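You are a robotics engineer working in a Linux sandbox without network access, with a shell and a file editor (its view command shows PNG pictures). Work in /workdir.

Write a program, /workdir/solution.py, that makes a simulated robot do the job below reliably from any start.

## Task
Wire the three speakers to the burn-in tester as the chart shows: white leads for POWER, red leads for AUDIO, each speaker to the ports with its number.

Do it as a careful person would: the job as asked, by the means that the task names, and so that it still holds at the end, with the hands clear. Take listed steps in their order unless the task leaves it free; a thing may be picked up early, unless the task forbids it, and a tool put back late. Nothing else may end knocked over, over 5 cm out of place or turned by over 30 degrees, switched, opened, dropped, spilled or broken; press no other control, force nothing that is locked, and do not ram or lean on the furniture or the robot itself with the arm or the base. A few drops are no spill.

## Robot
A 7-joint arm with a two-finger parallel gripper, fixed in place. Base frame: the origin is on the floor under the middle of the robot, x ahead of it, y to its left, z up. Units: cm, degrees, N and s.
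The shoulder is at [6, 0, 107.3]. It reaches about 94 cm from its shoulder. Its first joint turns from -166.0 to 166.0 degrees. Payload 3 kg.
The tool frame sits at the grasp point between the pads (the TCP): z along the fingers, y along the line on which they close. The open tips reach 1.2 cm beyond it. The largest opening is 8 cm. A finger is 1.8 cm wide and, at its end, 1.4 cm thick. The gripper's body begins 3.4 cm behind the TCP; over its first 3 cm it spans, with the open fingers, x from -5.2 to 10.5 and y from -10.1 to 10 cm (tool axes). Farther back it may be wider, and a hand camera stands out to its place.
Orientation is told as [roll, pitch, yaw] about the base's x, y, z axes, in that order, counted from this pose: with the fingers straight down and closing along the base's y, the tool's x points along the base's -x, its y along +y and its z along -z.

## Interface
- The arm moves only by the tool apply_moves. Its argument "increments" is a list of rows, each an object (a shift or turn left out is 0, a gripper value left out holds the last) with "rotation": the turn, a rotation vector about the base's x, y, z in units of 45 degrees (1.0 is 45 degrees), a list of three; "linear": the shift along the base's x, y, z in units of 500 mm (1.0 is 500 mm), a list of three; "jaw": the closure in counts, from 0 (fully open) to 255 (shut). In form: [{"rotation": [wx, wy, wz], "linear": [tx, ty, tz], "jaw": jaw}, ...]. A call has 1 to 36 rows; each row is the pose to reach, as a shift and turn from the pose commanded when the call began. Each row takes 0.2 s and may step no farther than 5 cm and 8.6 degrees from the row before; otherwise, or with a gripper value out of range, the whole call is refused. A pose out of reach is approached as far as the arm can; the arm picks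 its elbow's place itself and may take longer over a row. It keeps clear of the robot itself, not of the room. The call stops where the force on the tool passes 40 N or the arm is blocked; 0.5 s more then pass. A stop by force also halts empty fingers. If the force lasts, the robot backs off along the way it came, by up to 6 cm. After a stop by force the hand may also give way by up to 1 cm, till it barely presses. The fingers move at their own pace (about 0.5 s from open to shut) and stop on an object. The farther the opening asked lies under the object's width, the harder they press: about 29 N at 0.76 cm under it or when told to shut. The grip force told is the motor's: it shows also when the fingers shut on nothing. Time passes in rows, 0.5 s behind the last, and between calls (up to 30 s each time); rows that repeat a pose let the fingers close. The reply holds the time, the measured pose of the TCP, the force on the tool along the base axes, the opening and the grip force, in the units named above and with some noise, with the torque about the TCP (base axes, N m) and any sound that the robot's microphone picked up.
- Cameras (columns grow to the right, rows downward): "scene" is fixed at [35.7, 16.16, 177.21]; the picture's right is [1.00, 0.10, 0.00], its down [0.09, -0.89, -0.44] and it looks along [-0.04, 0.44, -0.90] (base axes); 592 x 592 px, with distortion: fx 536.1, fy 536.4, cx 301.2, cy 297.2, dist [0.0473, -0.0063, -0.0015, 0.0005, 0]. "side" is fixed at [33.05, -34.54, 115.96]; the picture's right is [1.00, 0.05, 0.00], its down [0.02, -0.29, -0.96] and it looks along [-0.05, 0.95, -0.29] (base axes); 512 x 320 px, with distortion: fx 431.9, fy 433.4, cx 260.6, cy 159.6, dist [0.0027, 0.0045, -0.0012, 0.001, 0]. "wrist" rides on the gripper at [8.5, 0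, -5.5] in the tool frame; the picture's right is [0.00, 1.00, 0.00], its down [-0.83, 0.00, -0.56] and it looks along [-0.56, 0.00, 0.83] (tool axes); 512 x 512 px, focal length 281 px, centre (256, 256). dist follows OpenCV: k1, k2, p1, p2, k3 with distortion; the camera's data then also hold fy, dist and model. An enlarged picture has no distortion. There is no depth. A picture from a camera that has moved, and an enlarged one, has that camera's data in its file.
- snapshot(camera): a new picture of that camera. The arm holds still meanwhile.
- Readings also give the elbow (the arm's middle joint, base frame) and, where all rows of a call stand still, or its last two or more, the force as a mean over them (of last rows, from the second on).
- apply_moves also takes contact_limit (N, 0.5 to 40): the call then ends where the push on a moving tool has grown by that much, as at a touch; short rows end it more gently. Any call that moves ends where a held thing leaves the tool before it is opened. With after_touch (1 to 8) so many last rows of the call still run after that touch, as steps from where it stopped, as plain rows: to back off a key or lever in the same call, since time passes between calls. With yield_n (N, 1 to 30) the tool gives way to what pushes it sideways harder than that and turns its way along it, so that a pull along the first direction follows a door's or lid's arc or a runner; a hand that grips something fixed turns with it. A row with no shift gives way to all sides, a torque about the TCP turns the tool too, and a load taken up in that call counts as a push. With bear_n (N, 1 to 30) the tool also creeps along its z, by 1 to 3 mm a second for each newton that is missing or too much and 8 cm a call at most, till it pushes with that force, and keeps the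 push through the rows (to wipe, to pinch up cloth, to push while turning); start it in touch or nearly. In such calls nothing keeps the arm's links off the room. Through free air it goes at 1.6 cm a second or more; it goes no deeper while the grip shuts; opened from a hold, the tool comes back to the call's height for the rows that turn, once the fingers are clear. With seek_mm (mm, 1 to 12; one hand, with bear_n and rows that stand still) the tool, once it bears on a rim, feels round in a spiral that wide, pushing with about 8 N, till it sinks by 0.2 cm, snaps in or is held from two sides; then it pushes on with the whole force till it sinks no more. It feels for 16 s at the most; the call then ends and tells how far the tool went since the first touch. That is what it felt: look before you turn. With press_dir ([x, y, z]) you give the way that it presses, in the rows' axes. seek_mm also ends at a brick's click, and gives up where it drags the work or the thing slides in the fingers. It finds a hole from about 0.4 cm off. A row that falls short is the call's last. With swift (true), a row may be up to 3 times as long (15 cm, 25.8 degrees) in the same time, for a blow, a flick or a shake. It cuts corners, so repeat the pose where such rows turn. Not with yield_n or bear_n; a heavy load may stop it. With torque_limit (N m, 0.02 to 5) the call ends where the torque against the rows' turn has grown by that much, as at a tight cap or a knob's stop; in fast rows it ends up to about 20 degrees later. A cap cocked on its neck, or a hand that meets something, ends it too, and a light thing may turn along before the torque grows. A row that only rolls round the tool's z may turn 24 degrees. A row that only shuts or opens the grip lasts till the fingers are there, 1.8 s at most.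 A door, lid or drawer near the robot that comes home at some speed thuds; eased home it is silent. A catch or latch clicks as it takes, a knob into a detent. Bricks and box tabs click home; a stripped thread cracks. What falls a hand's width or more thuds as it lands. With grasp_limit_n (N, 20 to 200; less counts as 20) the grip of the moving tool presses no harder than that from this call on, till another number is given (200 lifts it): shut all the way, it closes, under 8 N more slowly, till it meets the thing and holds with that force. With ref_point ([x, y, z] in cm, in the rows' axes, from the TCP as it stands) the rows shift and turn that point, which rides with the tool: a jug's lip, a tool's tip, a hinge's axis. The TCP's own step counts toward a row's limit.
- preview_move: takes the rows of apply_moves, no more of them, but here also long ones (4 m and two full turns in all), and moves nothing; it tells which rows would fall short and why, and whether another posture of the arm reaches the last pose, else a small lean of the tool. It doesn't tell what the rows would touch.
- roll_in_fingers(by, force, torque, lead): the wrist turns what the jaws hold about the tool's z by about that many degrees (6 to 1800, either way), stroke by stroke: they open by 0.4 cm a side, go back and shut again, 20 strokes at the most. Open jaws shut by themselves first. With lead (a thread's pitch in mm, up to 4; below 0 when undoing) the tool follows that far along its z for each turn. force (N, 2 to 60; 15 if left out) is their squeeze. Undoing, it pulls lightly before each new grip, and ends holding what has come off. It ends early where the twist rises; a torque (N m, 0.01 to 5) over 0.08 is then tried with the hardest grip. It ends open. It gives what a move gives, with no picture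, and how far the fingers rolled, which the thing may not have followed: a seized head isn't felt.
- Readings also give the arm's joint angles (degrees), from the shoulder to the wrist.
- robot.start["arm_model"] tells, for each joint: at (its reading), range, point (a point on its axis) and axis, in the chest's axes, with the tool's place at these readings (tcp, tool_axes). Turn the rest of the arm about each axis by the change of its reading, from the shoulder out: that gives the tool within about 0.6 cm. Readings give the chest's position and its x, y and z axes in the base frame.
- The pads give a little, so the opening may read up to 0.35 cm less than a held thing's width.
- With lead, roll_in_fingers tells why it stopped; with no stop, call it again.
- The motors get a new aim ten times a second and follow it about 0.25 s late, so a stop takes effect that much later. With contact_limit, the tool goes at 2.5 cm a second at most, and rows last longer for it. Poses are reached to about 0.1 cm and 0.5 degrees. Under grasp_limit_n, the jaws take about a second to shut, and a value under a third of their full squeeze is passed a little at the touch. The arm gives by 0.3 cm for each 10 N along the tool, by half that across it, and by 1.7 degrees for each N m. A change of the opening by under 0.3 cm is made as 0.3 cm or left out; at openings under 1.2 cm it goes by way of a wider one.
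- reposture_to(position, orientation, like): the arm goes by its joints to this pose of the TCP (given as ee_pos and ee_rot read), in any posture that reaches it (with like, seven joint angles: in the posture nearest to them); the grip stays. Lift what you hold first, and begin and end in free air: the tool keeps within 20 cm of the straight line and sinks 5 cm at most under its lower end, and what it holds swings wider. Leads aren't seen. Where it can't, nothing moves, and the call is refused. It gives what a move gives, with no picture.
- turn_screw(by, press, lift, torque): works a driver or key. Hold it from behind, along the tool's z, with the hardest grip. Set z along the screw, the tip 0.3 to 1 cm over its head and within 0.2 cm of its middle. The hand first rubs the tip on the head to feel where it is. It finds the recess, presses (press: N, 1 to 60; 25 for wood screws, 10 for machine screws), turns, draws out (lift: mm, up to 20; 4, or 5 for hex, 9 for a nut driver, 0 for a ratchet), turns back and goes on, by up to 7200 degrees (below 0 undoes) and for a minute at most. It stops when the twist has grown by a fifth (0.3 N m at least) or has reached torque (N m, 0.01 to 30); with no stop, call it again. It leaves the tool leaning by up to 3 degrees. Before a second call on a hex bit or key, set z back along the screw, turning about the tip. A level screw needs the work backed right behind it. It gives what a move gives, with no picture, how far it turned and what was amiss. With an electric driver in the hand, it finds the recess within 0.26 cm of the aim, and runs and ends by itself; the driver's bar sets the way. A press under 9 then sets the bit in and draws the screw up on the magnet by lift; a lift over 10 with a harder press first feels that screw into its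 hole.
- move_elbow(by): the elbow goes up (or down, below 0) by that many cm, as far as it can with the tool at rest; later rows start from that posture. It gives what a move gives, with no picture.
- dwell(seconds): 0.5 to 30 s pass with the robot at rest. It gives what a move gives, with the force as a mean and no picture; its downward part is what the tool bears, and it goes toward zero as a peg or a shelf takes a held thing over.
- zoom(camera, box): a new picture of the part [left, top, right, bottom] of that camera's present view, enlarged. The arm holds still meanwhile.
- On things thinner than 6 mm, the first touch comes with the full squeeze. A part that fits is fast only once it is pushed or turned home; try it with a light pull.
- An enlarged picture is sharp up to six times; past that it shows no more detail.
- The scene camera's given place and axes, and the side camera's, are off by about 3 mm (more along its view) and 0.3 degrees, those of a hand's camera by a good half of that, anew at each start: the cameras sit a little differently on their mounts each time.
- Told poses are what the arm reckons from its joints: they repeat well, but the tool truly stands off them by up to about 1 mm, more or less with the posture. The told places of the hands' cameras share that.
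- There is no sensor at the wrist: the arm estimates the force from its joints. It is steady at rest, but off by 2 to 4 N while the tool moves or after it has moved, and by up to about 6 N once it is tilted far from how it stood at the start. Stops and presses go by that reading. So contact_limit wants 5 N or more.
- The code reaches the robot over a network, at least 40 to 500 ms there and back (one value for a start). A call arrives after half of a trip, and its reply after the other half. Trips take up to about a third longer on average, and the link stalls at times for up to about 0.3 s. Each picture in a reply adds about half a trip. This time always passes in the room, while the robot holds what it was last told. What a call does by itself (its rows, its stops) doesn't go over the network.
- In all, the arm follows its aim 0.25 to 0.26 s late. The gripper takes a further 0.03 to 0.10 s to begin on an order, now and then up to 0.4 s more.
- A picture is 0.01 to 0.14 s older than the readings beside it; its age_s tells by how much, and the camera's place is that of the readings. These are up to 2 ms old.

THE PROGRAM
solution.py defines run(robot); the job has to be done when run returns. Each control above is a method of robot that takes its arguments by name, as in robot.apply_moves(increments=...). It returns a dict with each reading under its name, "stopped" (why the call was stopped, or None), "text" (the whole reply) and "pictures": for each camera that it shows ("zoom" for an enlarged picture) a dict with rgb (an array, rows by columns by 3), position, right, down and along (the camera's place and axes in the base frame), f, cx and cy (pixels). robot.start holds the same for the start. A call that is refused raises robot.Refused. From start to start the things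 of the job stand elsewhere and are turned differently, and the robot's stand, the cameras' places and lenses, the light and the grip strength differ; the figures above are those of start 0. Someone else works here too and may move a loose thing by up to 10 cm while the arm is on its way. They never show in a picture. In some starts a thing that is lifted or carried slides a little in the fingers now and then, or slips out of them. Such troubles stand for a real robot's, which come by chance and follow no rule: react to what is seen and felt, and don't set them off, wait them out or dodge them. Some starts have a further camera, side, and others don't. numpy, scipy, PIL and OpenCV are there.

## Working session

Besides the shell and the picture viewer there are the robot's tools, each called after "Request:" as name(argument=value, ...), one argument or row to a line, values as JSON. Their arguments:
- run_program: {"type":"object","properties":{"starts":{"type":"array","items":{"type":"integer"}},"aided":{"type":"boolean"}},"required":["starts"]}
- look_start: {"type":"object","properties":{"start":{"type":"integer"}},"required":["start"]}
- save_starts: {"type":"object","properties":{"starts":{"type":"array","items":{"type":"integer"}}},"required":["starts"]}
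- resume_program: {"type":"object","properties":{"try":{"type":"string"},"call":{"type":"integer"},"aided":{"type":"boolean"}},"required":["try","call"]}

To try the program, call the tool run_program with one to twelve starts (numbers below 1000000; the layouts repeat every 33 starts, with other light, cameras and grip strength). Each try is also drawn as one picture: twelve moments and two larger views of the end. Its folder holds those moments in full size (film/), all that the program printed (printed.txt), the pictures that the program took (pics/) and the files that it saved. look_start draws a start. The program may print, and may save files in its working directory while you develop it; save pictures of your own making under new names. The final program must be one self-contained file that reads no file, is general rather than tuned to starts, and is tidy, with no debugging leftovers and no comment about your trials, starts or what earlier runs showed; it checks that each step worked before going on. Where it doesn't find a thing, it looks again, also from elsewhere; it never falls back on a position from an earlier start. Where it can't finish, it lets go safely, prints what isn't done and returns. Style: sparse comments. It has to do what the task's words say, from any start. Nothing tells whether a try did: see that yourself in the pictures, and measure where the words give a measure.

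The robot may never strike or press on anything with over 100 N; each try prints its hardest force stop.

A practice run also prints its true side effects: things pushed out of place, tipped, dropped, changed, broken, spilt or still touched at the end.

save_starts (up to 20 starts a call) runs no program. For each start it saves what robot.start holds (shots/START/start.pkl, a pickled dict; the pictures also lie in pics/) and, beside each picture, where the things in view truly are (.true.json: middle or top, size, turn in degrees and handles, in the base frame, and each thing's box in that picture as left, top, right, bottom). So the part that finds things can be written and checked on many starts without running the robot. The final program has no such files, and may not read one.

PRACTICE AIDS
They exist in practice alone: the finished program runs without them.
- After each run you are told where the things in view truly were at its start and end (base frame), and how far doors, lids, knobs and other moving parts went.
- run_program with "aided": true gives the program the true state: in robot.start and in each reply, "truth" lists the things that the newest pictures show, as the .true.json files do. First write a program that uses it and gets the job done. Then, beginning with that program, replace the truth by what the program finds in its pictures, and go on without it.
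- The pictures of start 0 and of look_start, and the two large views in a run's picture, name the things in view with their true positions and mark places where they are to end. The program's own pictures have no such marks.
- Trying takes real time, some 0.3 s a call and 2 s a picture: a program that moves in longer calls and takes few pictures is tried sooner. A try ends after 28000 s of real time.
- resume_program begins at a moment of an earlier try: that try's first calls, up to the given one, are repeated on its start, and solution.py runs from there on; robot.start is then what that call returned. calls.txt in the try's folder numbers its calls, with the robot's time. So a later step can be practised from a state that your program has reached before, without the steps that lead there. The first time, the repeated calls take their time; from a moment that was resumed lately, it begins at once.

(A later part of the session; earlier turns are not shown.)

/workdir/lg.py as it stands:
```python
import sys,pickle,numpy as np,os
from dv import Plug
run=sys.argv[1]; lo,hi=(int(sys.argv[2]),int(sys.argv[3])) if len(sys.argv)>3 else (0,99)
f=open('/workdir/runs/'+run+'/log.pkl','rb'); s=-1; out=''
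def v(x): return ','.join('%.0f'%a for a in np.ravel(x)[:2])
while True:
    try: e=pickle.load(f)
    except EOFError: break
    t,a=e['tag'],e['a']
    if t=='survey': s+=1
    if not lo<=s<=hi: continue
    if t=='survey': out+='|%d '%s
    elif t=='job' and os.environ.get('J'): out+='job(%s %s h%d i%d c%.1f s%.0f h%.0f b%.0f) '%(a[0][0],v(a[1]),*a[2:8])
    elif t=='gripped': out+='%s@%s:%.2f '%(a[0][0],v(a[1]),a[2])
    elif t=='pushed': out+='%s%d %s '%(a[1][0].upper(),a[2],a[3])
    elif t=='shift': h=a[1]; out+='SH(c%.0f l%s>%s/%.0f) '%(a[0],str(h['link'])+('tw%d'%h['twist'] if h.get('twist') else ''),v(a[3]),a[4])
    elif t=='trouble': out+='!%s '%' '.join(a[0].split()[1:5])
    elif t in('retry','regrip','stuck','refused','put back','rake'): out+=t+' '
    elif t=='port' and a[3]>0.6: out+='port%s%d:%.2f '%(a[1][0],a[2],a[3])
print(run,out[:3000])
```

```bash
cd /workdir && cat src/50_plan.py dbg.py
```

```text
# ---------------------------------------------------------------- planning

HIGH_ABOVE, HOVER = 27.0, 12.0
PICK = {"tester": (32.0, 2.4), "speaker": (20.0, 2.0)}  # lean of the hand; grasp point behind the plug's front
PLUG_IN_LEAN = {"tester": 34.0, "speaker": 20.0}

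HAND_POINTS = np.array(
    [(x, y, z) for x, z in ((-2.0, -3.4), (2.0, -3.4), (-2.8, -8), (2.8, -8)) for y in np.linspace(-10.3, 10.3, 15)]
    + [(x, y, z) for x, z in ((-5.3, -4.55), (-3.6, -4.55), (-5.3, -8.2), (7.55, -6.35), (9.7, -5.05), (11.1, -7.0), (5.5, -9))
       for y in (-1.3, 1.3)]
    + [(5 * np.cos(a), 5 * np.sin(a), z) for a in np.arange(0, 6.2, np.pi / 4) for z in (-11, -18)]
    + [(x, s * y, z) for x in (-1, 1) for s in (-1, 1) for y, z in ((2.7, 1.2), (3.9, -2.3))])


def tip_height(lean):
    """Height of the TCP when the finger tips touch the mat."""
    a = np.radians(lean)
    return 1.2 * np.cos(a) + 0.85 * np.sin(a)


def nearer(xy):
    """The hand comes in high from the robot's side, which spares reach."""
    return vec(xy[0], min(xy[1], 0.75 * xy[1] - 5))


class Room:
    """Heights of what stands on the bench, with a margin round it."""
    CORNER, STEP = vec(-70, -70), 0.5

    def __init__(self, survey, plugged):
        x, y = self.CORNER[:, None, None] + self.STEP * np.mgrid[:240, :320][::-1]
        self.height = np.zeros(x.shape, np.float32)
        xy = np.stack([x, y], -1)
        solid = survey.read(survey.solid.astype(np.float32), xy) > 0.5
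        red = survey.read(survey.rgb[..., 0] / (survey.rgb[..., 1] + 1), xy) > 1.6
        labels, count = ndimage.label(solid)
        for i in range(1, count + 1):
            self.height[labels == i] = 4.5 if red[labels == i].mean() > 0.5 else 10
        blocks = [(0, 19.8, 2, 10, 1.5), (0, 17.1, 0, 12, 6.2), (0, 16.6, 0, 8, 16.4), (0, 32, 11.5, 60, 70), (0, 99, 22, 60, 70),
                  (75, 25.5, -26, 60, 12)] + [(p[0], 0.8, -4, 0, p[2] + 0.4) for p in plugged]
        for middle, half, near, far, top in blocks:
            self.height = np.maximum(self.height, top * ((abs(x - middle) <= half) & (y >= near) & (y <= far)))
        self.height = cv2.dilate(self.height.astype(np.float32), disc(1))
        self.height[self.height > 0] += 0.3

    def top(self, xy):
        i = np.clip(np.round((xy - self.CORNER) / self.STEP).astype(int), 0, np.array(self.height.shape[::-1]) - 1)
        return self.height[i[..., 1], i[..., 0]]

    def hits(self, p, r):
        points = p[..., None, :] + HAND_POINTS @ np.swapaxes(r, -1, -2)
        top = self.top(points[..., :2])
        return ((top > 0) & (points[..., 2] < top)).any(-1)

    def blocks(self, stops):
        path = [stops[0]] + [pose for a, b in zip(stops, stops[1:]) for pose in between(*a, *b, 1.5, 4)]
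        return self.hits(np.array([p for p, _ in path]), np.array([r for _, r in path])).any()


def grasp_pose(at, heading, side):
    lean, back = PICK[side]
    return raised(at + (BODY / 2 - back) * direction(heading), tip_height(lean)), hand(heading, lean)


def tip_rise(view, p, r, kind, side):
    """How far a held plug's tip stands above where it would if it lay level, from how its ends show between the fingers."""
    lean, back = PICK[side]
    axes, floor = r @ hand(0, lean).T, tip_height(lean)

    def outline(x, y, z, outward):
        start = p + axes @ vec(x, y, z - floor)
        strip = view.sample(grid(start, axes[:, 0], outward * axes[:, 2], (-0.05, 0.05), (-0.55, 0.6), 0.01)).mean(1)
        tone = strip[:, 0] - strip[:, 1] if kind == "red" else strip.mean(1)
        dark = np.argmax(tone < tone.min() + max(14, 0.3 * (np.median(tone[:15]) - tone.min())))
        if dark >= 3 and ndimage.gaussian_filter1d(tone, 1.5, order=1)[max(0, dark - 4):dark + 2].min() < -2:
            return outward * (dark * 0.01 - 0.55)
    front = outline(0, back, THICK[kind], 1)
    if front is None or abs(front) > 0.34:
        raise Trouble("the plug has shifted in the fingers")
    corners = [outline(s * (WIDTH[kind] / 2 - 0.27), back - BODY, 0, -1) for s in (1, -1) if kind != "red"]
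    rear = max([c for c in corners if c is not None and abs(c - front) < 0.3], default=None)
    note('inhand', kind, front, rear)
    front -= 0.04
    rear = min(0.5 * front, 0.06 - 0.7 * front) if rear is None else rear - 0.08
    if kind == "wide" and rear - front > 0.045:  # nose down: the front hides behind the rear
        front = min(front, 0.0)
    return front + (front - rear) * TIP[kind] / BODY


def crowding(survey, end, ends, side):
    """How much of other leads lies on or by a plug, where the fingers or the hand's camera would come down."""
    plug, half = end.plug, WIDTH[end.plug.kind] / 2
    fingers = patch(np.arange(-1.9, 0.3, 0.1), [s * (half + d) for s in (1, -1) for d in np.arange(0.45, 2.0, 0.1)])
    flanks = patch(np.arange(0.3, 1.3 + TIP[plug.kind], 0.1), [s * (half + d) for s in (1, -1) for d in (0.45, 0.6)])
    other = survey.ink["white" if plug.kind == "red" else "red"]
    on_top = survey.read(other, placed(plug.at, plug.heading, patch(np.arange(-2, 1.0, 0.1), np.arange(-half, half, 0.1))))
    beside = survey.read(survey.leads, placed(plug.at, plug.heading, np.r_[fingers, flanks]))
    count = (beside > 0.6).sum() + (on_top > 0.6).sum()
    for stranger in (e for e in ends if e.plug and not end.same_lead(e)):
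        ahead, left = plug.local(resample(stranger.line, 0.05)).T
        count += ((abs(ahead + 0.8) < 1.1) & (abs(left) < half + 0.5)).sum()
        count += 30 * (side == "tester" and np.linalg.norm(stranger.plug.at - plug.point(-12)) < 2.3)
    return count * 0.01


def show_pose(port, side):
    """Holding a plug up to the camera, with a speaker's black face behind it."""
    speaker = min(SPEAKERS, key=lambda x: abs(x - port[0]))
    return vec(speaker + np.copysign(2.5, port[0] - speaker), -7.0, 13.9 if side == "tester" else 15.3), hand(0, PLUG_IN_LEAN[side])


# For each of the tester's ports: where a hanging lead is let down, so that the six free ends fan out.
LAYING = np.array([(-33, -7), (-30, -11.3), (-24, -15.6), (23, -14.5), (30, -10.5), (35, -6)])


CARRYING = ((34, 0), (15, 0), (0, 0), (45, 40))  # lean and outward turn of the hand up there, to suit the arm's reach


def laying_stops(index, lean, outward):
    x, y = LAYING[index]
    side = np.sign(x)
    heading = -side * max(outward, 15 * (index == 0))
    return [(vec(x, y, 34), hand(heading, lean)), (vec(x - 2 * side, y, 26), hand(-side * outward, lean)),
            (vec(x - 12 * side, 0.5 * y - 4, 17), hand(0, (lean + PLUG_IN_LEAN["tester"]) / 2))]


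def laid_course(index):
    """About where the lead of a port comes to lie."""
    x, (far, y) = TESTER_PORTS[index][1][0], LAYING[index]
    return resample(np.array([(x, -3), (1.05 * x, -12), (0.7 * x + 0.3 * far, 0.4 * y - 15), (0.97 * far, y - 7)]), 0.5)


class Job:
    """Taking one plug to one port."""

    def __init__(self, end, side, index, port):
        self.end, self.side, self.index, self.port = end, side, index, port
        self.posture, self.carrying = None, CARRYING[0]

    def stops(self, plug):
        """From above the plug, down to it, and on to showing it to the camera."""
        p, r = grasp_pose(plug.at, plug.heading, self.side)
        lean, clear = PLUG_IN_LEAN[self.side], min(p[1], -12.5)
        stops = [(raised(nearer(p), HIGH_ABOVE), r), (raised(p[:2], HOVER), r), (p, r), (p + 2.5 * Z, r)]
        if p[1] > clear + 1:
            stops.append((vec(p[0], clear, 6.5), r))
        if self.side == "tester":
            lean = self.carrying[0]
            stops.append((vec(p[0], clear, 22), hand(plug.heading, min(lean, PICK[self.side][0]))))
            rest = laying_stops(self.index, *self.carrying)
            stops.append((vec(0.6 * p[0] + 0.4 * rest[0][0][0], clear, 32), hand(plug.heading / 2, lean)))
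        else:
            rest = [(vec(np.clip(p[0], self.port[0] - 8, self.port[0] + 8), max(clear, -15.0), 12), hand(0, lean))]
            stops.append(((stops[-1][0] + rest[0][0]) / 2 + 2 * Z, hand(plug.heading / 2, lean)))
        return stops + rest + [show_pose(self.port, self.side)]

    def plan(self, arm, room, plug):
        """The strain on the arm; infinite if the hand would hit something."""
        best = np.inf, None, CARRYING[0]
        for self.carrying in CARRYING if self.side == "tester" else CARRYING[:1]:
            stops = self.stops(plug)
            if best[0] < 12 or room.blocks(stops[:-1]):
                continue
            r = stops[-1][1]
            stops += [(self.port + vec(0, -6, 0), r), (self.port + vec(0, -2, 1), r), (vec(self.port[0], -10, HIGH_ABOVE), r)]
            strain, posture = arm.best_posture(stops)
            if strain < best[0] - 3:
                best = strain, posture, self.carrying
        strain, self.posture, self.carrying = best
        return strain


def wrist_place(arm, p, r):
    """Where the wrist is, from the shoulder."""
    return p - Kinematics.HAND[2] * r[..., 2] - (arm.kin.shoulder - arm.origin) @ arm.axes


def stretch(arm, p, r):
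    """How far the arm has to reach at the least, from its shoulder to its wrist joint."""
    x, y, z = np.moveaxis((wrist_place(arm, p, r)[..., None, :] @ r)[..., 0, :], -1, 0)
    return np.hypot(np.hypot(x, y) + Kinematics.HAND[0], z)


class Goodness:
    """How far a plug's pose lies inside (above 0) or outside the poses from which it can be taken, in cm."""

    def __init__(self, arm, room, survey, side):
        self.corner, self.step = vec(-46, -34, -180), vec(1.5, 1.5, 10)
        x, y, heading = self.corner[:, None, None, None] + self.step[:, None, None, None] * np.mgrid[:66, :31, :36]
        p, r = grasp_pose(np.stack([x, y], -1), heading, side)
        bearing = heading - heading_of(wrist_place(arm, p, r))
        reach = stretch(arm, p, r)
        good = (~room.hits(p, r) & (reach < 66.5) & (bearing > 4 * np.maximum(0, 42 - reach) - 125) & (abs(heading) < 140)
                & (x > survey.mat_edge[0] + 2) & (y > survey.mat_edge[1]))
        depth = [ndimage.distance_transform_edt(m, sampling=(1.5, 1.5, 1.2)) for m in (good, ~good)]
        self.depth = depth[0] - depth[1]

    def __call__(self, at, heading):
        index = (np.concatenate([at, wrap(heading)[..., None]], -1) - self.corner) / self.step
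        return ndimage.map_coordinates(self.depth, np.moveaxis(index, -1, 0), order=1, mode="nearest")


def resting_shapes(port):
    """Natural ways for a loose lead to lie, or one that comes from this port: points 1 cm apart, from the plug back."""
    if port is None:
        x, y, heading = np.mgrid[-20:31:2.5, -21:-7:2, -120:121:15].reshape(3, -1)
        return placed(np.c_[x, y], heading, patch(-np.arange(31), [0]))
    bend, middle = np.mgrid[-140:141:14, 7:20:2].reshape(2, -1, 1)
    courses = 180 + bend * ramp(np.arange(28), middle - 7, middle + 7)
    return (root(port) + np.cumsum(direction(courses), 1))[:, ::-1]


def root(port):
    return TESTER_PORTS[port][1][:2] - (0, BODY + NECK)


class Hold:
    """A grip on a lead, so many cm from a plug; the course is the cable's way toward that plug once it is gripped."""

    def __init__(self, cost, link, at, course, flip, lean, gap):
        self.cost, self.link, self.at, self.course, self.flip, self.lean, self.gap = cost, link, at, course, flip, lean, gap

    def pose(self, xy, height=0.0, swing=0.0, roll=0.0):
        course = self.course + swing
        rolled = turn(2, course) @ turn(1, roll) @ turn(2, -course)
        return raised(xy, tip_height(self.lean) + height), rolled @ hand(course + self.flip, self.lean)

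    def release(self, xy, swing, twist):
        """Letting go on the mat, or from a rolled hand as low as its body allows."""
        return self.pose(xy, 6.8 * bool(twist), swing, twist)


class Shift:
    """Lifting a lead and laying it down in a new shape, in which its plug can be taken."""

    def __init__(self, cost, end, hold, shape, swing, roots, outcome, twist):
        self.cost, self.end, self.hold, self.tied, self.outcome, self.posture = cost, end, hold, bool(roots), outcome, None
        self.twist = twist
        at, goal, length = hold.at, shape[hold.link], len(shape) - hold.link
        clear = vec(at[0], min(at[1], -12.5))
        if roots:
            lift, anchor = min(8, length / 3.5), np.mean(roots, 0)
            way = [(at, 2.5, 0), ((at + clear) / 2, lift, 0), ((clear + goal) / 2, lift, swing / 2), (goal, lift, swing)]
            way = [(anchor + (xy - anchor) * min(1, 0.85 * length / np.linalg.norm(xy - anchor)), z, s) for xy, z, s in way]
        else:
            tail, ahead = shape[-1], unit(goal - shape[-1])
            way = [(at, 2.5, 0), (clear, 5, 0), (clear, 0.7 * length, 0), ((clear + tail + 7 * ahead) / 2, length + 1, swing / 2)]
            way += [(tail + d * ahead, z, swing) for d, z in ((7, length + 1), (9, length - 6), (0.62 * length, 0.5 * length))]
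        way = [(nearer(at), HIGH_ABOVE, 0), (at, HOVER, 0), (at, 0, 0)] + way + [(goal, 8 if twist else 2.5, swing, twist / 2)]
        self.stops = [hold.pose(*stop) for stop in way] + [hold.release(goal, swing, twist), hold.pose(goal, HOVER + 6 * bool(twist), swing)]


def raking_stops(at):
    """Shut fingers come down between the tester and a lead at its foot, and draw that lead out."""
    r = hand(0, PLUG_IN_LEAN["tester"])
    p = vec(at[0], min(at[1] + 1.1, -2.2), tip_height(PLUG_IN_LEAN["tester"]))
    return [(p + vec(0, y, z), r) for y, z in ((-7, HIGH_ABOVE), (-1.5, 5), (0, 0), (-1, 0), (-9, 0), (-8.5, 3))]


class ShiftPlanner:
    """Finds shifts of one lead, which may come from any of these ports, or is loose if there are none."""

    def __init__(self, arm, room, survey, goodness, ends, end, ports):
        self.arm, self.room, self.survey, self.end, self.roots = arm, room, survey, end, [root(port) for port in ports]
        strangers = [e for e in ends if not end.same_lead(e)]
        lines = [np.concatenate([[(99, 99)]] + [resample(e.line, 0.2) for e in group])
                 for group in (strangers, [e for e in strangers if not e.loose])]
        self.others, self.tied_others = cKDTree(np.r_[self.other_ink(), lines[0]]), cKDTree(lines[1])
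        self.shapes = shapes = np.concatenate([resting_shapes(port) for port in ports or [None]])
        self.headings = heading_of(shapes[:, 0] - shapes[:, 2])
        self.depth, self.space = goodness(shapes[:, 0], self.headings), self.others.query(shapes)[0]
        plugs = cKDTree([e.plug.at for e in strangers if e.plug] + [(99, 99)])
        self.clutter = (0.06 * (self.space < 1).sum(1) + 0.3 * (plugs.query(shapes)[0] < 2.5).sum(1)
                        + np.maximum(0, survey.mat_edge + (2.5 if ports else 4.5) - shapes).sum((1, 2))
                        + (room.top(shapes[:, :26 if ports else None]) > 0).sum(1))

    def other_ink(self):
        survey = self.survey
        inked = np.c_[survey.x[::2, ::2].ravel(), survey.y[::2, ::2].ravel()][survey.leads[::2, ::2].ravel() > 0.6]
        inked = inked[cKDTree(resample(self.end.line, 0.2)).query(inked)[0] > 0.45]
        for plug in filter(None, (self.end.plug, self.end.mate)):
            ahead, left = plug.local(inked).T
            inked = inked[(abs(ahead - 0.3) > 2.7) | (abs(left) > WIDTH[plug.kind] / 2 + 0.35)]
        return inked

    def shun(self, plug, weight, radius):
        """Counts against the shapes that leave the plug about like this one."""
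        apart = np.hypot(np.linalg.norm(self.shapes[:, 0] - plug.at, axis=1), wrap(self.headings - plug.heading) / 8)
        self.clutter += weight * np.exp(-(apart / radius) ** 2)

    def holds(self, chain, plug, failures):
        courses = np.unwrap(heading_of(chain[:-1] - chain[1:])[::-1] % 360, period=360)[::-1]
        for link in [0] * (plug is not None) + [4, 5, 6, 7, 8, 10, 12, 14, 16, 18]:
            if link > len(chain) - 9:
                break
            at, course = chain[link], courses[max(link - 1, 0):link + 1].mean()
            if link and self.survey.read(self.survey.leads, at[None])[0] < 0.5 or at[1] < self.survey.mat_edge[1] - 1.5:
                continue
            found, tried = [], sum(np.linalg.norm(at - f) < 2.5 for f in failures)
            for askew, spare in itertools.product((0, 25, -25, 45, -45, 62, -62)[:7 if link else 5], (2.2, 1.1)):
                gap = (0.4 if link else WIDTH[plug.kind]) + spare + 1.8 * np.tan(np.radians(abs(askew)))
                feet = placed(at, course + askew, patch((-0.8, 0, 0.8), np.linspace(-gap / 2 - 1.3, gap / 2 + 1.3, 17)))
                cost = (0.3 * link + (askew / 28) ** 2 - 0.2 * spare + 3 * tried + 6 * (self.others.query(feet)[0].min() < 0.3)
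                        + 30 * (self.tied_others.query(feet)[0].min() < 0.4))
                for flip, lean in itertools.product((0, 180), (0, 15, 30)):
                    hold = Hold(cost + lean / 20, link, at, course + askew, flip, lean, gap)
                    if not self.room.hits(*hold.pose(at)) and stretch(self.arm, *hold.pose(at)) < 71:
                        found.append(hold)
            for flip in (0, 180):
                best = {(h.course, h.lean): h for h in sorted(found, key=lambda h: -h.cost) if h.flip == flip}
                yield from sorted(best.values(), key=lambda h: h.cost)[:2]

    def layings(self, hold, toll=0.0, far_end=False, twist=0.0):
        """A few good ways to lay the lead down from this hold."""
        shapes = self.shapes[:, ::-1] if far_end else self.shapes
        doubt, goals = 2.5 * far_end + 0.2 * hold.link, shapes[:, hold.link]
        course = heading_of(shapes[:, max(hold.link - 1, 0)] - shapes[:, hold.link + 1])
        swings = course % 360 - hold.course if self.roots else wrap(course - hold.course)
        cost = (toll + hold.cost + 2.5 * far_end + self.clutter + np.maximum(0, 3.5 + doubt - self.depth) + abs(swings) / 80
                + 1.5 * np.maximum(0, 4 + doubt / 2 - self.space[:, :3].min(1)) + 0.03 * np.linalg.norm(goals - hold.at, axis=1))
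        for place in self.roots:
            cost += 99 * (np.linalg.norm(goals - place, axis=1) > 0.89 * (28 - hold.link))
            cost += abs(heading_of(place - goals) - heading_of(place - hold.at)) / 20 / len(self.roots)
        best = np.argsort(cost)[:400]
        pose = hold.release(goals[best], swings[best], twist)
        best = best[~self.room.hits(*pose) & (stretch(self.arm, *pose) < 69) & (cost[best] < 90)]
        varied = np.r_[np.unique(self.headings[best] // 40, return_index=True)[1], 3, 10]
        return [Shift(cost[i], self.end, hold, shapes[i], swings[i], self.roots, Plug("red", self.shapes[i, 0], self.headings[i]), twist)
                for i in best[np.unique(varied[varied < len(best)])]]

    def options(self, failures, toll):
        chain = resample(self.end.line, 1.0)
        found = [shift for hold in self.holds(chain, self.end.plug, failures) for shift in self.layings(hold, toll)]
        if self.end.mate and not self.roots:
            found += [shift for hold in self.holds(chain[::-1], self.end.mate, failures) for shift in self.layings(hold, toll, True)]
        return found

    def untwistings(self, failures, twist):
        """Shifts by the cable, which leave the plug free to roll, or by the plug from a rolled hand."""
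        holds = self.holds(resample(self.end.line, 1.0), self.end.plug, failures)
        return [shift for hold in holds if (hold.link == hold.lean == 0 if twist else hold.link)
                for shift in self.layings(hold, twist=twist)]


import pickle, time, os
np.set_printoptions(precision=2,suppress=True,linewidth=200)
_n=[0]; _W=[None]
def _plain(x):
    if isinstance(x,Map): return None
    if isinstance(x,View): return dict(vars(x),rgb=cv2.imencode('.png',x.rgb)[1],_view=1)
    if isinstance(x,(Plug,End)): return {k:_plain(v) for k,v in vars(x).items()}
    if isinstance(x,(list,tuple)): return [_plain(v) for v in x]
    return x
def note(tag,*a):
    w=_W[0]; arm=w.arm; extra=None
    if tag in TRUTH and 'truth' in w.robot.start:
        t=w.robot.snapshot(camera='wrist').get('truth')
        if t: extra=[(x['name'].split()[0],(vec(*x['centre'])-arm.origin)@arm.axes,wrap(x['yaw']-rotvec(arm.axes)[2]),x['tilt'],x.get('foot_top_z')) for x in t if 'plug' in x['name']]
    txt=[x for x in a if isinstance(x,(str,int,float,np.ndarray,np.number,np.bool_,dict,type(None)))]
    if tag=='survey': txt=['%s%s@%s:%.0f'%(e.plug.kind[0] if e.plug else '?','' if e.port is None else e.port,e.plug.at.round() if e.plug else '',e.margin) for e in a[1]]
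    if tag=='close': txt=[(p.at-a[2].at,round(p.heading-a[2].heading)) for p in a[3]]
    with open('log.txt','a') as f: print('%d t%.0f'%(_n[0],arm.reply['time_s']),tag,*[('%.2f'%x if isinstance(x,float) else x) for x in txt],file=f)
    with open('log.pkl','ab') as f: pickle.dump(dict(n=_n[0],tag=tag,a=_plain(a),p=arm.p,r=arm.r,q=arm.q,width=arm.width,truth=extra,origin=arm.origin,axes=arm.axes,done={k:set(v) for k,v in w.done.items()},mat_edge=w.mat_edge,shoulder=arm.kin.shoulder),f)
    _n[0]+=1
TRUTH=('close','held','pushed')
def run(robot):
    _W[0]=Wiring(robot)
    try:
        _W[0].work(); print('DONE',sum(map(len,_W[0].done.values())))
    except Exception:
        import traceback
        with open('log.txt','a') as f: f.write(traceback.format_exc())
        print('CRASH',traceback.format_exc().splitlines()[-1])
```

```bash
cd /workdir && cat src/60_work.py
```

```text
# ---------------------------------------------------------------- the work

def note(*a):
    pass


class Wiring:
    ROUNDS = 80

    def __init__(self, robot):
        self.robot, self.arm = robot, Arm(robot)
        self.speakers = list(SPEAKERS)
        self.done = {"tester": set(), "speaker": set()}
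        self.failures, self.last_seen, self.tidied, self.ends = [], {}, 0, []
        self.survey = self.room = self.mat_edge = self.on_top = None
        self.aims, self.on_edge, self.twisted, self.twists = [], [], None, itertools.cycle((0, 60, 0, -60))

    @property
    def side(self):
        """The speakers' plugs would be in the hand's way, so the tester comes first."""
        return "speaker" if len(self.done["tester"]) == 6 or self.done["speaker"] else "tester"

    def port(self, side, index):
        kind, place = TESTER_PORTS[index]
        if side == "tester":
            return place
        return vec(self.speakers[index % 3] + (1.9 if kind == "red" else -1.9), 0, HIGH)

    def travel(self, stops):
        _, posture = self.arm.best_posture(stops)
        if posture is None:
            raise Trouble("a pose is out of reach")
        self.arm.begin(stops, posture)

    def sightings(self):
        """Pictures in which to look for the tester: those of the start, then new ones with the arm swung round."""
        pictures = self.robot.start["pictures"]
        yield from (View(pictures[camera]) for camera in ("scene", "wrist", "side") if camera in pictures)
        ahead = heading_of(self.arm.p)
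        for heading in ahead + vec(0, 40, -40, 80, -80, 120, -120):
            try:
                self.travel([(raised(40 * direction(heading), self.arm.kin.shoulder[2] + 18), hand(heading, 0))])
            except Trouble:
                continue
            yield self.arm.photo()
            yield View(self.robot.snapshot(camera="scene")["pictures"]["scene"])

    def find_tester(self):
        arm = self.arm
        for view in self.sightings():
            found = find_buttons(view, arm.kin.shoulder[2] - 18)
            if found:
                arm.shift_frame(*found)
                over_the_mat = [(vec(0, -20, 38), hand(0, 0))]
                try:
                    self.travel(over_the_mat)
                except Trouble:
                    arm.round_the_mast()
                    self.travel(over_the_mat)
                closer = find_buttons(arm.photo(), BUTTONS[2])
                note('found', *found, closer and closer[0], closer and closer[1])
                if closer:
                    return arm.shift_frame(*closer)
                arm.shift_frame(-arm.origin @ arm.axes, -found[1])
        raise Trouble("the tester was not found")

    def calibrate_camera(self):
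        """Finds how the hand camera sits from the finger pads, against a new background if they do not show well."""
        arm = self.arm
        for y, z in ((-26, 11), (-22, 14), (-18, 17), (-22, 22)):
            arm.go((vec(0, y, z), hand(0, 0)), gap=8.1)
            sights = [(arm.zoom_pixel((256 + 146 * side, 370), 5), side, arm.width) for side in (-1, 1)]
            arm.grip(0)
            shut = arm.zoom_pixel((256, 370), 5)
            shift, turned, miss = fit_mount(sights + [(shut, side, arm.width) for side in (-1, 1)])
            note('mount', shift, miss)
            if miss < 10:
                arm.mount_shift, arm.mount_turn = shift, turned
                return
        raise Trouble("the finger pads do not show in the hand camera")

    def calibrate(self):
        """Sets the working frame exactly on the tester's ports."""
        arm = self.arm
        looks = [(vec(x, -10, 10.5), hand(0, 22)) for x in (-10, 0, 10)]
        away = vec(10, -12, HIGH_ABOVE), hand(0, 10)
        self.travel([(vec(0, -24, HIGH_ABOVE), hand(0, 0)), (vec(0, -26, 11), hand(0, 0)), *looks, away])
        self.calibrate_camera()
        views = []
        for p, r in looks:
            arm.go((p, r), gap=8.1)
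            views.append(arm.zoom(vec(p[0], 0, 7.5), 2.1))
        arm.go(away)
        origin, yaw, res = fit_tester(views)
        note('calibrated', arm.mount_shift, origin, yaw, res, views)
        arm.shift_frame(origin, yaw)

    def look_around(self):
        arm = self.arm
        self.travel([(vec(5, -17, 48), hand(0, -12))])
        views = [arm.zoom(vec(x, -12, 0), 2.6) for x in (-25, 35, 5)]
        self.survey = Map(views, (-42, 50), (-29, 10), 0.08, self.mat_edge)
        self.mat_edge = self.survey.mat_edge
        plugged = [self.port(side, i) for side in self.done for i in self.done[side]]
        self.room, self.ends = Room(self.survey, plugged), []
        for colour, group in GROUPS.items():
            waiting, loose = self.waiting(colour), len(set(group) - self.done["tester"])
            if loose or waiting:
                self.ends += find_ends(self.survey, colour, waiting, loose, plugged, self.last_seen)
        self.last_seen = {e.port: e.plug for e in self.ends if e.port is not None and e.sure}
        note('survey', self.survey, self.ends, views)
        self.find_layers()

    def waiting(self, colour):
        return sorted(set(GROUPS[colour]) & self.done["tester"] - self.done["speaker"])

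    def find_layers(self):
        """Finds out which lead lies on top wherever two cross."""
        leads = [e for i, e in enumerate(self.ends) if not any(e.same_lead(other) for other in self.ends[:i])]
        for a, b in itertools.combinations(leads, 2):
            for at in crossings(a.line, b.line) if self.side == "speaker" or None in (a.port, b.port) else ():
                if a.colour == b.colour:
                    view = self.arm.zoom(raised(at, 0.45), 6)
                    darker = (dimming(view, a, b, at) - dimming(view, b, a, at)) / (0.04 if a.colour == "red" else 0.015)
                    note('crossing', view, at, darker, [a.line, b.line])
                else:
                    darker = 2 * np.subtract(*(self.survey.read(self.survey.ink[e.colour], at[None])[0] for e in (b, a)))
                for end in self.ends:
                    end.over += [(other, ramp(sign * darker, -1, 1)) for own, other, sign in ((a, b, 1), (b, a, -1)) if end.same_lead(own)]

    def check_ports(self):
        """Strikes off the ports that show an empty hole; tells whether there were any."""
        self.travel([(vec(0, -24, HIGH_ABOVE), hand(0, 15))])
        count = sum(map(len, self.done.values()))
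        for side, index in [(side, index) for side in self.done for index in self.done[side]]:
            port = self.port(side, index)
            view = self.arm.zoom(port, 6)
            score = find_hole(view, plug_kind(side, index), port, 0.3)[1]
            note('port', view, side, index, score)
            if score > 0.8:
                self.done[side].discard(index)
        return sum(map(len, self.done.values())) < count

    def job_for(self, end):
        if self.side == "speaker":
            index = min(self.waiting(end.colour)) if end.port is None else end.port
        else:
            index = next(i for i in GROUPS[end.colour] if i not in self.done["tester"])
        return Job(end, self.side, index, self.port(self.side, index))

    def heads(self):
        """The ends that are to be plugged in at this stage, and those not told apart yet."""
        if self.side == "speaker":
            return [e for e in self.ends if not e.loose and self.waiting(e.colour)]
        return [e for e in self.ends if e.port is None and not (e.sure and e.plug.kind == "slim" and e.mate)
                and set(GROUPS[e.colour]) - self.done["tester"]]

    def choose_job(self):
        """The best job, the ends of leads that had better be shifted first, and those that it would shut in."""
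        heads, rated, easy = self.heads(), [], []
        for end in (e for e in heads if e.sure and (self.side, e.plug.kind) != ("tester", "slim")):
            job, plug = self.job_for(end), end.plug
            crowd = crowding(self.survey, end, self.ends, self.side)
            tried = self.tries_at(plug.at)
            strain = job.plan(self.arm, self.room, plug) if plug.at[1] > self.mat_edge[1] - 0.8 else np.inf
            if self.side == "tester":
                course = cKDTree(laid_course(job.index))
                buried = [e for e in heads if not end.same_lead(e) and course.query(e.line)[0].min() < 1]
                harm = sum(1.5 if e.colour == "red" else 3 for e in buried)
            else:
                buried, harm = heads, abs(self.port("tester", end.port)[0]) / 4
            if self.on_top and plug.same_as(self.on_top, 8, 60):
                buried, harm = [], -10
            note('job', plug.kind, plug.at, round(plug.heading), job.index, round(crowd, 2), round(strain, 1), round(harm, 1), round(end.burden(), 1))
            if strain < TOO_AWKWARD:
                easy.append(end)
                if crowd < 0.25 and tried < 2:
                    rated.append((0.3 * strain + 40 * crowd + 6 * tried + harm + end.burden(), job, buried))
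        hard = [e for e in heads if not any(map(e.same_lead, easy))]
        cornered = [e for e in hard if e.loose and ((abs(e.line[:, 0]) < 20) & (e.line[:, 1] > -6)).mean() > 0.5]
        if not rated:
            return None, heads, cornered
        _, job, buried = min(rated, key=lambda t: t[0])
        covering = [e for e in heads if e.loose and any(e.same_lead(other) and surely > 0.6 for other, surely in job.end.over)]
        return job, covering + [e for e in buried if (e.sure or not e.plug) and e not in covering and e in hard], cornered

    def planner(self, end, goodness):
        ports = [] if end.loose else [end.port] if end.sure or not end.plug else self.waiting(end.colour)
        planner = ShiftPlanner(self.arm, self.room, self.survey, goodness, self.ends, end, ports)
        for plug in [e.plug for e in self.on_edge if e.port in ports][-4:]:
            planner.shun(plug, 14, 20)
        for aim in self.aims:
            planner.shun(aim, 4, 4)
        if end.plug:
            planner.shun(end.plug, 12, 4)
        return planner

    def choose_shift(self, awkward, worth):
        goodness, options = Goodness(self.arm, self.room, self.survey, self.side), []
        stuck = cKDTree([e.plug.at for e in awkward if e.plug] + [(99, 99)])
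        in_the_way = [e for e in self.ends if not e.loose and e not in awkward and stuck.query(e.line[:24])[0].min() < 2.5]
        lost = {e.colour for e in awkward if not e.plug}  # a plug out of sight leaves all of its colour in doubt
        for end in awkward + in_the_way:
            toll = end.burden() + 6 * (end in in_the_way) + 8 * (end.plug is not None and end.colour in lost)
            options += self.planner(end, goodness).options(self.failures, toll)
        return self.best_shift(options, worth, awkward)

    def best_shift(self, options, worth, to_be_taken=()):
        best, sequels = None, {}
        for shift in sorted(options, key=lambda s: s.cost)[:300]:
            if shift.cost > (best.cost - 1 if best else worth):
                break
            if self.room.blocks(shift.stops):
                continue
            if shift.end in to_be_taken:
                key = shift.end.colour, *shift.outcome.at, shift.outcome.heading
                if key not in sequels:
                    sequels[key] = self.job_for(shift.end).plan(self.arm, self.room, shift.outcome)
                shift.cost += 0.1 * sequels[key] if sequels[key] < TOO_AWKWARD else 15
            if best is None or shift.cost < best.cost:
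                strain, shift.posture = self.arm.best_posture(shift.stops)
                shift.cost += 0.15 * strain
                if strain < TOO_AWKWARD and shift.cost < (best.cost if best else worth + 4):
                    best = shift
        return best

    def touch_down(self, p, r, clear):
        """Lowers the open fingers until they all but touch the mat."""
        arm = self.arm
        arm.go((p + 1.5 * Z, r))
        for _ in range(2):
            arm.line(p - 0.3 * Z, r, step=0.15, rest=0, contact_limit=6)
            if arm.p[2] < p[2] + clear:
                arm.line(raised(p[:2], arm.p[2] + (0.04 if arm.stopped else 0.2)), r)
                return
        raise Trouble("the fingers came down on something")

    def look_closely(self, seen):
        view = self.arm.zoom(raised(seen.at, 0.4), 2.6)
        close = Map([view], seen.at[0] + vec(-5, 5), seen.at[1] + vec(-5, 5), 0.04, self.mat_edge)
        plugs = [plug for plug in close.plugs([seen.kind] + ["on edge"] * (seen.kind != "red")) if plug.same_as(seen, 1.2, 20)]
        note('close', view, close, seen, plugs)
        if not plugs:
            raise Trouble("the plug is no longer where it was seen")
        plug = Plug(seen.kind, plugs[0].at, plugs[0].heading)
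        return plug if plugs[0].kind == "on edge" else Plug(plug.kind, plug.point(front_edge(view, plug) + 0.05), plug.heading)

    def take(self, job):
        arm, kind = self.arm, job.end.plug.kind
        stops = job.stops(job.end.plug)
        arm.begin(stops, job.posture)
        arm.go(stops[1], gap=WIDTH[kind] + 1.0)
        stops = job.stops(self.look_closely(job.end.plug))
        self.touch_down(*stops[2], 0.25)
        arm.grip(0)
        note('gripped', kind, arm.p, arm.width)
        self.check_flat(job.end)
        if not -0.13 < arm.width - GRIPPED[kind] < 0.15:
            raise Trouble("the fingers did not close on the plug")
        self.last_seen.pop(job.end.port, None)
        tied = [e for e in self.ends if e.port is not None and e is not job.end]
        near = any(np.linalg.norm(e.line - job.end.plug.at, axis=1).min() < 3 for e in tied)
        under = any(other in tied and surely > 0.3 for other, surely in job.end.over)
        note('carry', near, under)
        arm.go(*stops[3:], **({"contact_limit": 14} if near or under else {}))
        if arm.width < GRIPPED[kind] - 0.2:
            raise Trouble("the plug slipped out")

    def push(self, touch, level, limit):
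        """Pushes along the port in small steps; tells whether the plug snapped home, is blocked on the rim, or is part way in."""
        arm, rest, sent, outcome = self.arm, self.arm.force.copy(), self.arm.p.copy(), "part way"
        met, load = None, np.zeros(3)
        for _ in range(30):
            step = 0.15 * Y + (touch - arm.p) * vec(0.5, 0, 0.5) * (arm.p[1] < touch[1])
            if load[1] < -10:
                step += load * vec(0.01, 0, 0.015)
            if met is not None and arm.p[1] > met + 0.2 and level > arm.p[2] + 0.05:
                step += min(level - arm.p[2], 0.12) * Z
            sent += step
            arm.line(arm.p + step, arm.r)
            load = arm.force - rest
            met = arm.p[1] if met is None and load[1] < -2.5 else met
            note('push', arm.p - touch, load, arm.width, "snap" in arm.reply["text"], arm.stopped)
            if "snap" in arm.reply["text"]:
                outcome = "home"
            elif load[1] < -15 and arm.p[1] < met + 0.09 and arm.p[1] < touch[1] + 0.75:
                outcome = "blocked"
            if outcome != "part way" or arm.stopped or load[1] < -33 or arm.p[1] > limit:
                break
        if not arm.stopped:
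            arm.line(arm.p + (arm.p - sent), arm.r)
        return outcome

    def push_from_behind(self, hole, kind, limit):
        """A stiff plug slides in the fingers, so they take it by the neck and push on its shoulders."""
        arm, r = self.arm, self.arm.r
        arm.grip(WIDTH[kind] + 0.5)
        behind = hole - (BODY + 0.6 * TIP[kind]) * Y - r @ vec(-0.9, 0, 1.2) - 0.25 * Z
        arm.go((vec(hole[0], behind[1], arm.p[2]), r), (behind, r))
        arm.grip(0)
        note('regrip', arm.zoom_pixel((256, 352), 4), arm.width)
        return self.push(behind - Y, behind[2] + 0.12, limit) if arm.holding else "lost"

    def plug_in(self, job):
        arm, kind = self.arm, job.end.plug.kind
        r, limit = hand(0, PLUG_IN_LEAN[job.side]), -2.1 if job.side == "tester" else -1.6
        lean, back = PICK[job.side]
        view = arm.zoom_pixel((256, 352), 6)
        note('held', view, kind, job.side)
        rise = tip_rise(view, arm.p, arm.r, kind, job.side)
        tip = r @ hand(0, lean).T @ vec(0, back + TIP[kind], THICK[kind] / 2 - tip_height(lean) + rise)
        arm.go((job.port + vec(0, -5.5, -0.3), r))
        view = arm.zoom(job.port, 5)
        hole, score = find_hole(view, kind, job.port, 0.3)
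        note('hole', view, hole - job.port, score)
        if score < 0.7:
            hole = job.port
        for aside, up in ((0, 0), (0, 0.17), (0, -0.17), (0.17, 0), (-0.17, 0), (0, 0.34), (0, -0.34)):
            touch = hole - tip + vec(aside, 0, up)
            arm.go((vec(arm.p[0], min(arm.p[1], touch[1] - 0.6), arm.p[2]), r), (touch - 0.6 * Y, r))
            arm.line(touch - 0.15 * Y, r)
            outcome = self.push(touch, (hole - tip)[2] + rise - 0.08, limit)
            if outcome != "blocked":
                break
            note('retry')
        if outcome == "part way":
            outcome = self.push_from_behind(hole, kind, limit)
        note('pushed', kind, job.side, job.index, outcome)
        if outcome != "home":
            arm.go((arm.p - 3.5 * Y, r))
            raise Trouble("the plug did not snap in")
        arm.grip(WIDTH[kind] + 0.8)
        self.done[job.side].add(job.index)
        arm.go((arm.p + vec(0, -0.6, 2), r), (vec(arm.p[0], -6, arm.p[2] + 8), r), (vec(arm.p[0], -10, HIGH_ABOVE), r))

    def put_back(self, job):
        """Carries a plug that did not go in to a free spot on the mat."""
        arm = self.arm
        course = 360.0 if job.side == "speaker" and job.end.plug.heading < 0 else 0.0
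        hold = Hold(0, 0, vec(arm.p[0], -12.5), course, 0, PICK[job.side][0], 0)
        arm.go((vec(arm.p[0], min(arm.p[1], -6), arm.p[2]), arm.r), (vec(arm.p[0], -11, max(arm.p[2], 10)), arm.r))
        shifts = self.planner(job.end, Goodness(arm, self.room, self.survey, job.side)).layings(hold)
        for shift in shifts:
            stops = shift.stops[5:-2]
            if not self.room.blocks(stops) and arm.strain_from_here(stops) < TOO_AWKWARD:
                note('put back', shift.outcome.at, shift.outcome.heading)
                self.on_top = shift.outcome
                return arm.go(*stops)

    def do_job(self, job):
        self.failures.append(job.end.plug.at)
        self.on_top = None
        self.take(job)
        try:
            self.plug_in(job)
        except Trouble:
            if self.arm.holding and job.index not in self.done[job.side]:
                self.put_back(job)
            raise
        self.failures, self.aims, self.tidied = [], [], 0

    def do_shift(self, shift):
        arm, stops = self.arm, shift.stops
        note('shift', shift.cost, dict(vars(shift.hold), twist=shift.twist), stops[-2][0], shift.outcome.at, shift.outcome.heading)
        self.failures.append(shift.hold.at)
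        self.on_top, self.tidied = shift.outcome, self.tidied + 1
        arm.begin(stops, shift.posture)
        arm.go(stops[1], gap=shift.hold.gap)
        self.touch_down(*stops[2], 0.6)
        arm.grip(0)
        note('gripped', 'cable', arm.p, arm.width)
        if not arm.holding:
            raise Trouble("the fingers missed the lead")
        if shift.hold.link == 0 and not shift.twist:
            self.check_flat(shift.end)
        self.aims.append(shift.outcome)
        arm.go(*stops[3:-1 if shift.twist else -2], **({"contact_limit": 7} if shift.tied else {}))
        if shift.twist:
            arm.grip(4)
            arm.go(stops[-1])
        self.let_go()

    def rake(self, end):
        """Draws a lead away from the tester's foot, if the fingers can get at it."""
        arm, line = self.arm, resample(end.line, 1.0)
        cost = [10 * max(at[1], -3.3) + 0.05 * abs(i - len(line) / 2) + 5 * self.tries_at(at) for i, at in enumerate(line)]
        for at in line[np.argsort(cost)]:
            stops = raking_stops(at)
            if at[1] < -7 or self.room.blocks([(p - 0.6 * Y, r) for p, r in stops]):
                continue
            strain, posture = arm.best_posture(stops)
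            if strain < TOO_AWKWARD:
                note('rake', at, strain)
                self.failures.append(at)
                self.tidied += 1
                arm.begin(stops, posture)
                arm.go(stops[1], gap=0)
                self.touch_down(*stops[2], 1.0)
                arm.go(*stops[3:5], contact_limit=12)
                arm.go(stops[5])
                self.let_go()
                return True
        return False

    def tries_at(self, at):
        return sum(np.linalg.norm(at - failure) < 2.5 for failure in self.failures)

    def check_flat(self, end):
        """A white plug that stands on its edge or on a corner tells by its width in the fingers."""
        width = self.arm.width
        if end.colour == "white" and (0.55 < width < 1 or end.port is not None and 1.25 < width < 1.45):
            self.twisted = self.arm.p[:2]
            raise Trouble("the plug does not lie flat")

    def untwist(self, end):
        """The waves in a cable stand its plug on edge in some courses, so it is laid another way."""
        self.on_edge.append(end)
        planner = self.planner(end, Goodness(self.arm, self.room, self.survey, self.side))
        for twist in itertools.islice(self.twists, 4):
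            shift = self.best_shift(planner.untwistings(self.failures, twist), 90, [end] * (end in self.heads()))
            if shift:
                return shift

    def let_go(self):
        """Lays down what the fingers hold, and rises clear."""
        arm = self.arm
        lean = np.degrees(np.arccos(min(1, -arm.r[2, 2])))
        if arm.holding and arm.p[2] > tip_height(lean) + 0.6:
            if arm.p[1] > -11 and arm.p[2] > 7:
                arm.line(vec(arm.p[0], -12, arm.p[2]))
            arm.line(raised(arm.p[:2], min(arm.p[2], 6)), contact_limit=15 if arm.p[2] < 9 else 40, rest=0)
            arm.line(raised(arm.p[:2], tip_height(lean) + 0.25), contact_limit=8, rest=0, step=0.4)
        arm.grip(max(arm.width, 1.0) + 0.8)
        if abs(arm.p[0]) < 18 and arm.p[1] > -5 and arm.p[2] > 2.5:
            arm.line(vec(arm.p[0], -6, arm.p[2] + 3))
        arm.line(raised(arm.p[:2], max(arm.p[2], HOVER)))
        arm.line(raised(nearer(arm.p), max(arm.p[2], HIGH_ABOVE)))

    def step(self):
        """Looks, and then plugs one end in or moves a lead to where it can be taken; False if there is no way on."""
        self.look_around()
        twisted, self.twisted = self.twisted, None
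        for end in self.ends if twisted is not None else ():
            shift = end.plug and np.linalg.norm(end.plug.at - twisted) < 2 and self.untwist(end)
            if shift:
                self.do_shift(shift)
                return True
        job, awkward, cornered = self.choose_job()
        if job is None and any(e.plug is None for e in self.ends) and self.check_ports():
            return True
        shift = None
        if cornered and (job is None or self.tidied < 4):
            shift = self.choose_shift(cornered, 20)
            if not shift and self.rake(cornered[0]):
                return True
        if not shift and awkward and (job is None or self.tidied < 2):
            shift = self.choose_shift(awkward, 10 + job.end.burden() if job else 90)
        if shift:
            self.do_shift(shift)
        elif job:
            self.do_job(job)
        return bool(job or shift)

    def work(self):
        self.find_tester()
        self.calibrate()
        idle = 0
        for _ in range(self.ROUNDS):
            try:
                if len(self.done["speaker"]) == 6 and not self.check_ports():
                    break
                idle = 0 if self.step() else idle + 1
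                if idle == 2:
                    note('stuck')
                    break
            except Trouble as trouble:
                note('trouble', str(trouble), self.arm.stopped)
                self.let_go()

    def report(self):
        missing = [f"the {'POWER' if i < 3 else 'AUDIO'} lead {i % 3 + 1} is not in the {side}"
                   for side in self.done for i in range(6) if i not in self.done[side]]
        print("Not done: " + "; ".join(missing) + "." if missing else "All six leads are plugged in at both ends.")


def run(robot):
    wiring = Wiring(robot)
    try:
        wiring.work()
    except (Trouble, robot.Refused) as trouble:
        print("Stopped:", trouble)
        if wiring.arm.holding:
            wiring.let_go()
    wiring.report()
```

Request:
resume_program(
  try="034_start179",
  call=419,
)

```text
start 179: the program ran to its end; ended at 759 s after 102 calls; force stops 0; side effects: none; picture: runs/042_start179/film.png
truly, at the start (base frame, cm): white power lead middle [65.0, 35.8, 74.2]; wide white plug middle [62.7, 50.8, 74.4], turned 9.0 degrees; slim white plug middle [66.9, 20.9, 74.4], turned -173.0 degrees; red audio lead middle [53.2, 6.3, 74.2]; red plug middle [54.1, 21.7, 74.5], turned -3.0 degrees; red plug middle [52.3, -9.1, 74.5], turned 177.0 degrees; white power lead middle [50.9, 33.9, 74.2]; wide white plug middle [50.8, 49.1, 74.4], turned 0.0 degrees; slim white plug middle [50.9, 18.9, 74.4], turned -180.0 degrees; red audio lead middle [58.6, 1.9, 74.2]; red plug middle [58.1, 17.3, 74.5], turned 2.0 degrees; red plug middle [59.1, -13.5, 74.5], turned -178.0 degrees; white power lead middle [65.8, 42.3, 74.2]; wide white plug middle [62.6, 57.1, 74.4], turned 13.0 degrees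; slim white plug middle [68.8, 27.6, 74.4], turned -168.0 degrees; red audio lead middle [60.6, 11.9, 74.2]
truly, at the end (base frame, cm): white power lead middle [66.8, 19.6, 78.1]; wide white plug middle [73.1, 27.9, 77.1], turned -88.0 degrees; slim white plug middle [73.0, 14.7, 83.7], turned -90.0 degrees; red audio lead middle [65.7, 20.9, 79.5]; red plug middle [73.4, 15.5, 77.0], turned -90.0 degrees; red plug middle [73.3, 22.1, 83.8], turned -90.0 degrees; white power lead middle [65.0, 37.0, 79.4]; wide white plug middle [73.1, 37.1, 77.0], turned -89.0 degrees; slim white plug middle [73.0, 37.1, 83.8], turned -90.0 degrees; red audio lead middle [67.1, 29.0, 79.1]; red plug middle [73.3, 20.1, 77.0], turned -90.0 degrees; red plug middle [73.3, 33.3, 83.8], turned -90.0 degrees; white power lead middle [65.0, 30.0, 80.0]; wide white plug middle [73.0, 32.5, 77.0], turned -91.0 degrees; slim white plug middle [72.9, 25.9, 83.9], turned -90.0 degrees; red audio lead middle [64.9, 10.5, 79.7]
DONE 12
```

```bash
cd /workdir && cat lg.sh lgs.sh; ./lg.sh 042_start179 | cut -c1-220 | head -60
```

```text
#!/bin/sh
python3 /workdir/lg.py "$@"
#!/bin/sh
for d in /workdir/runs/$1_start*; do ./lg.sh $(basename $d) | sed -E 's/\|[0-9]+ [rws]@[-0-9,]+:[0-9.]+ ([TS][0-9]) home /\1 /g; s/c@[-0-9,]+:[0-9.]+ //g'; done
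042_start179 |0 s@-26,-17:0.73 !plug does not lie |1 SH(c16 l4>6,-19/-82) c@-23,-18:0.20 |2 s@6,-24:1.16 S1 home |3 s@-21,-21:1.16 S2 home 
```

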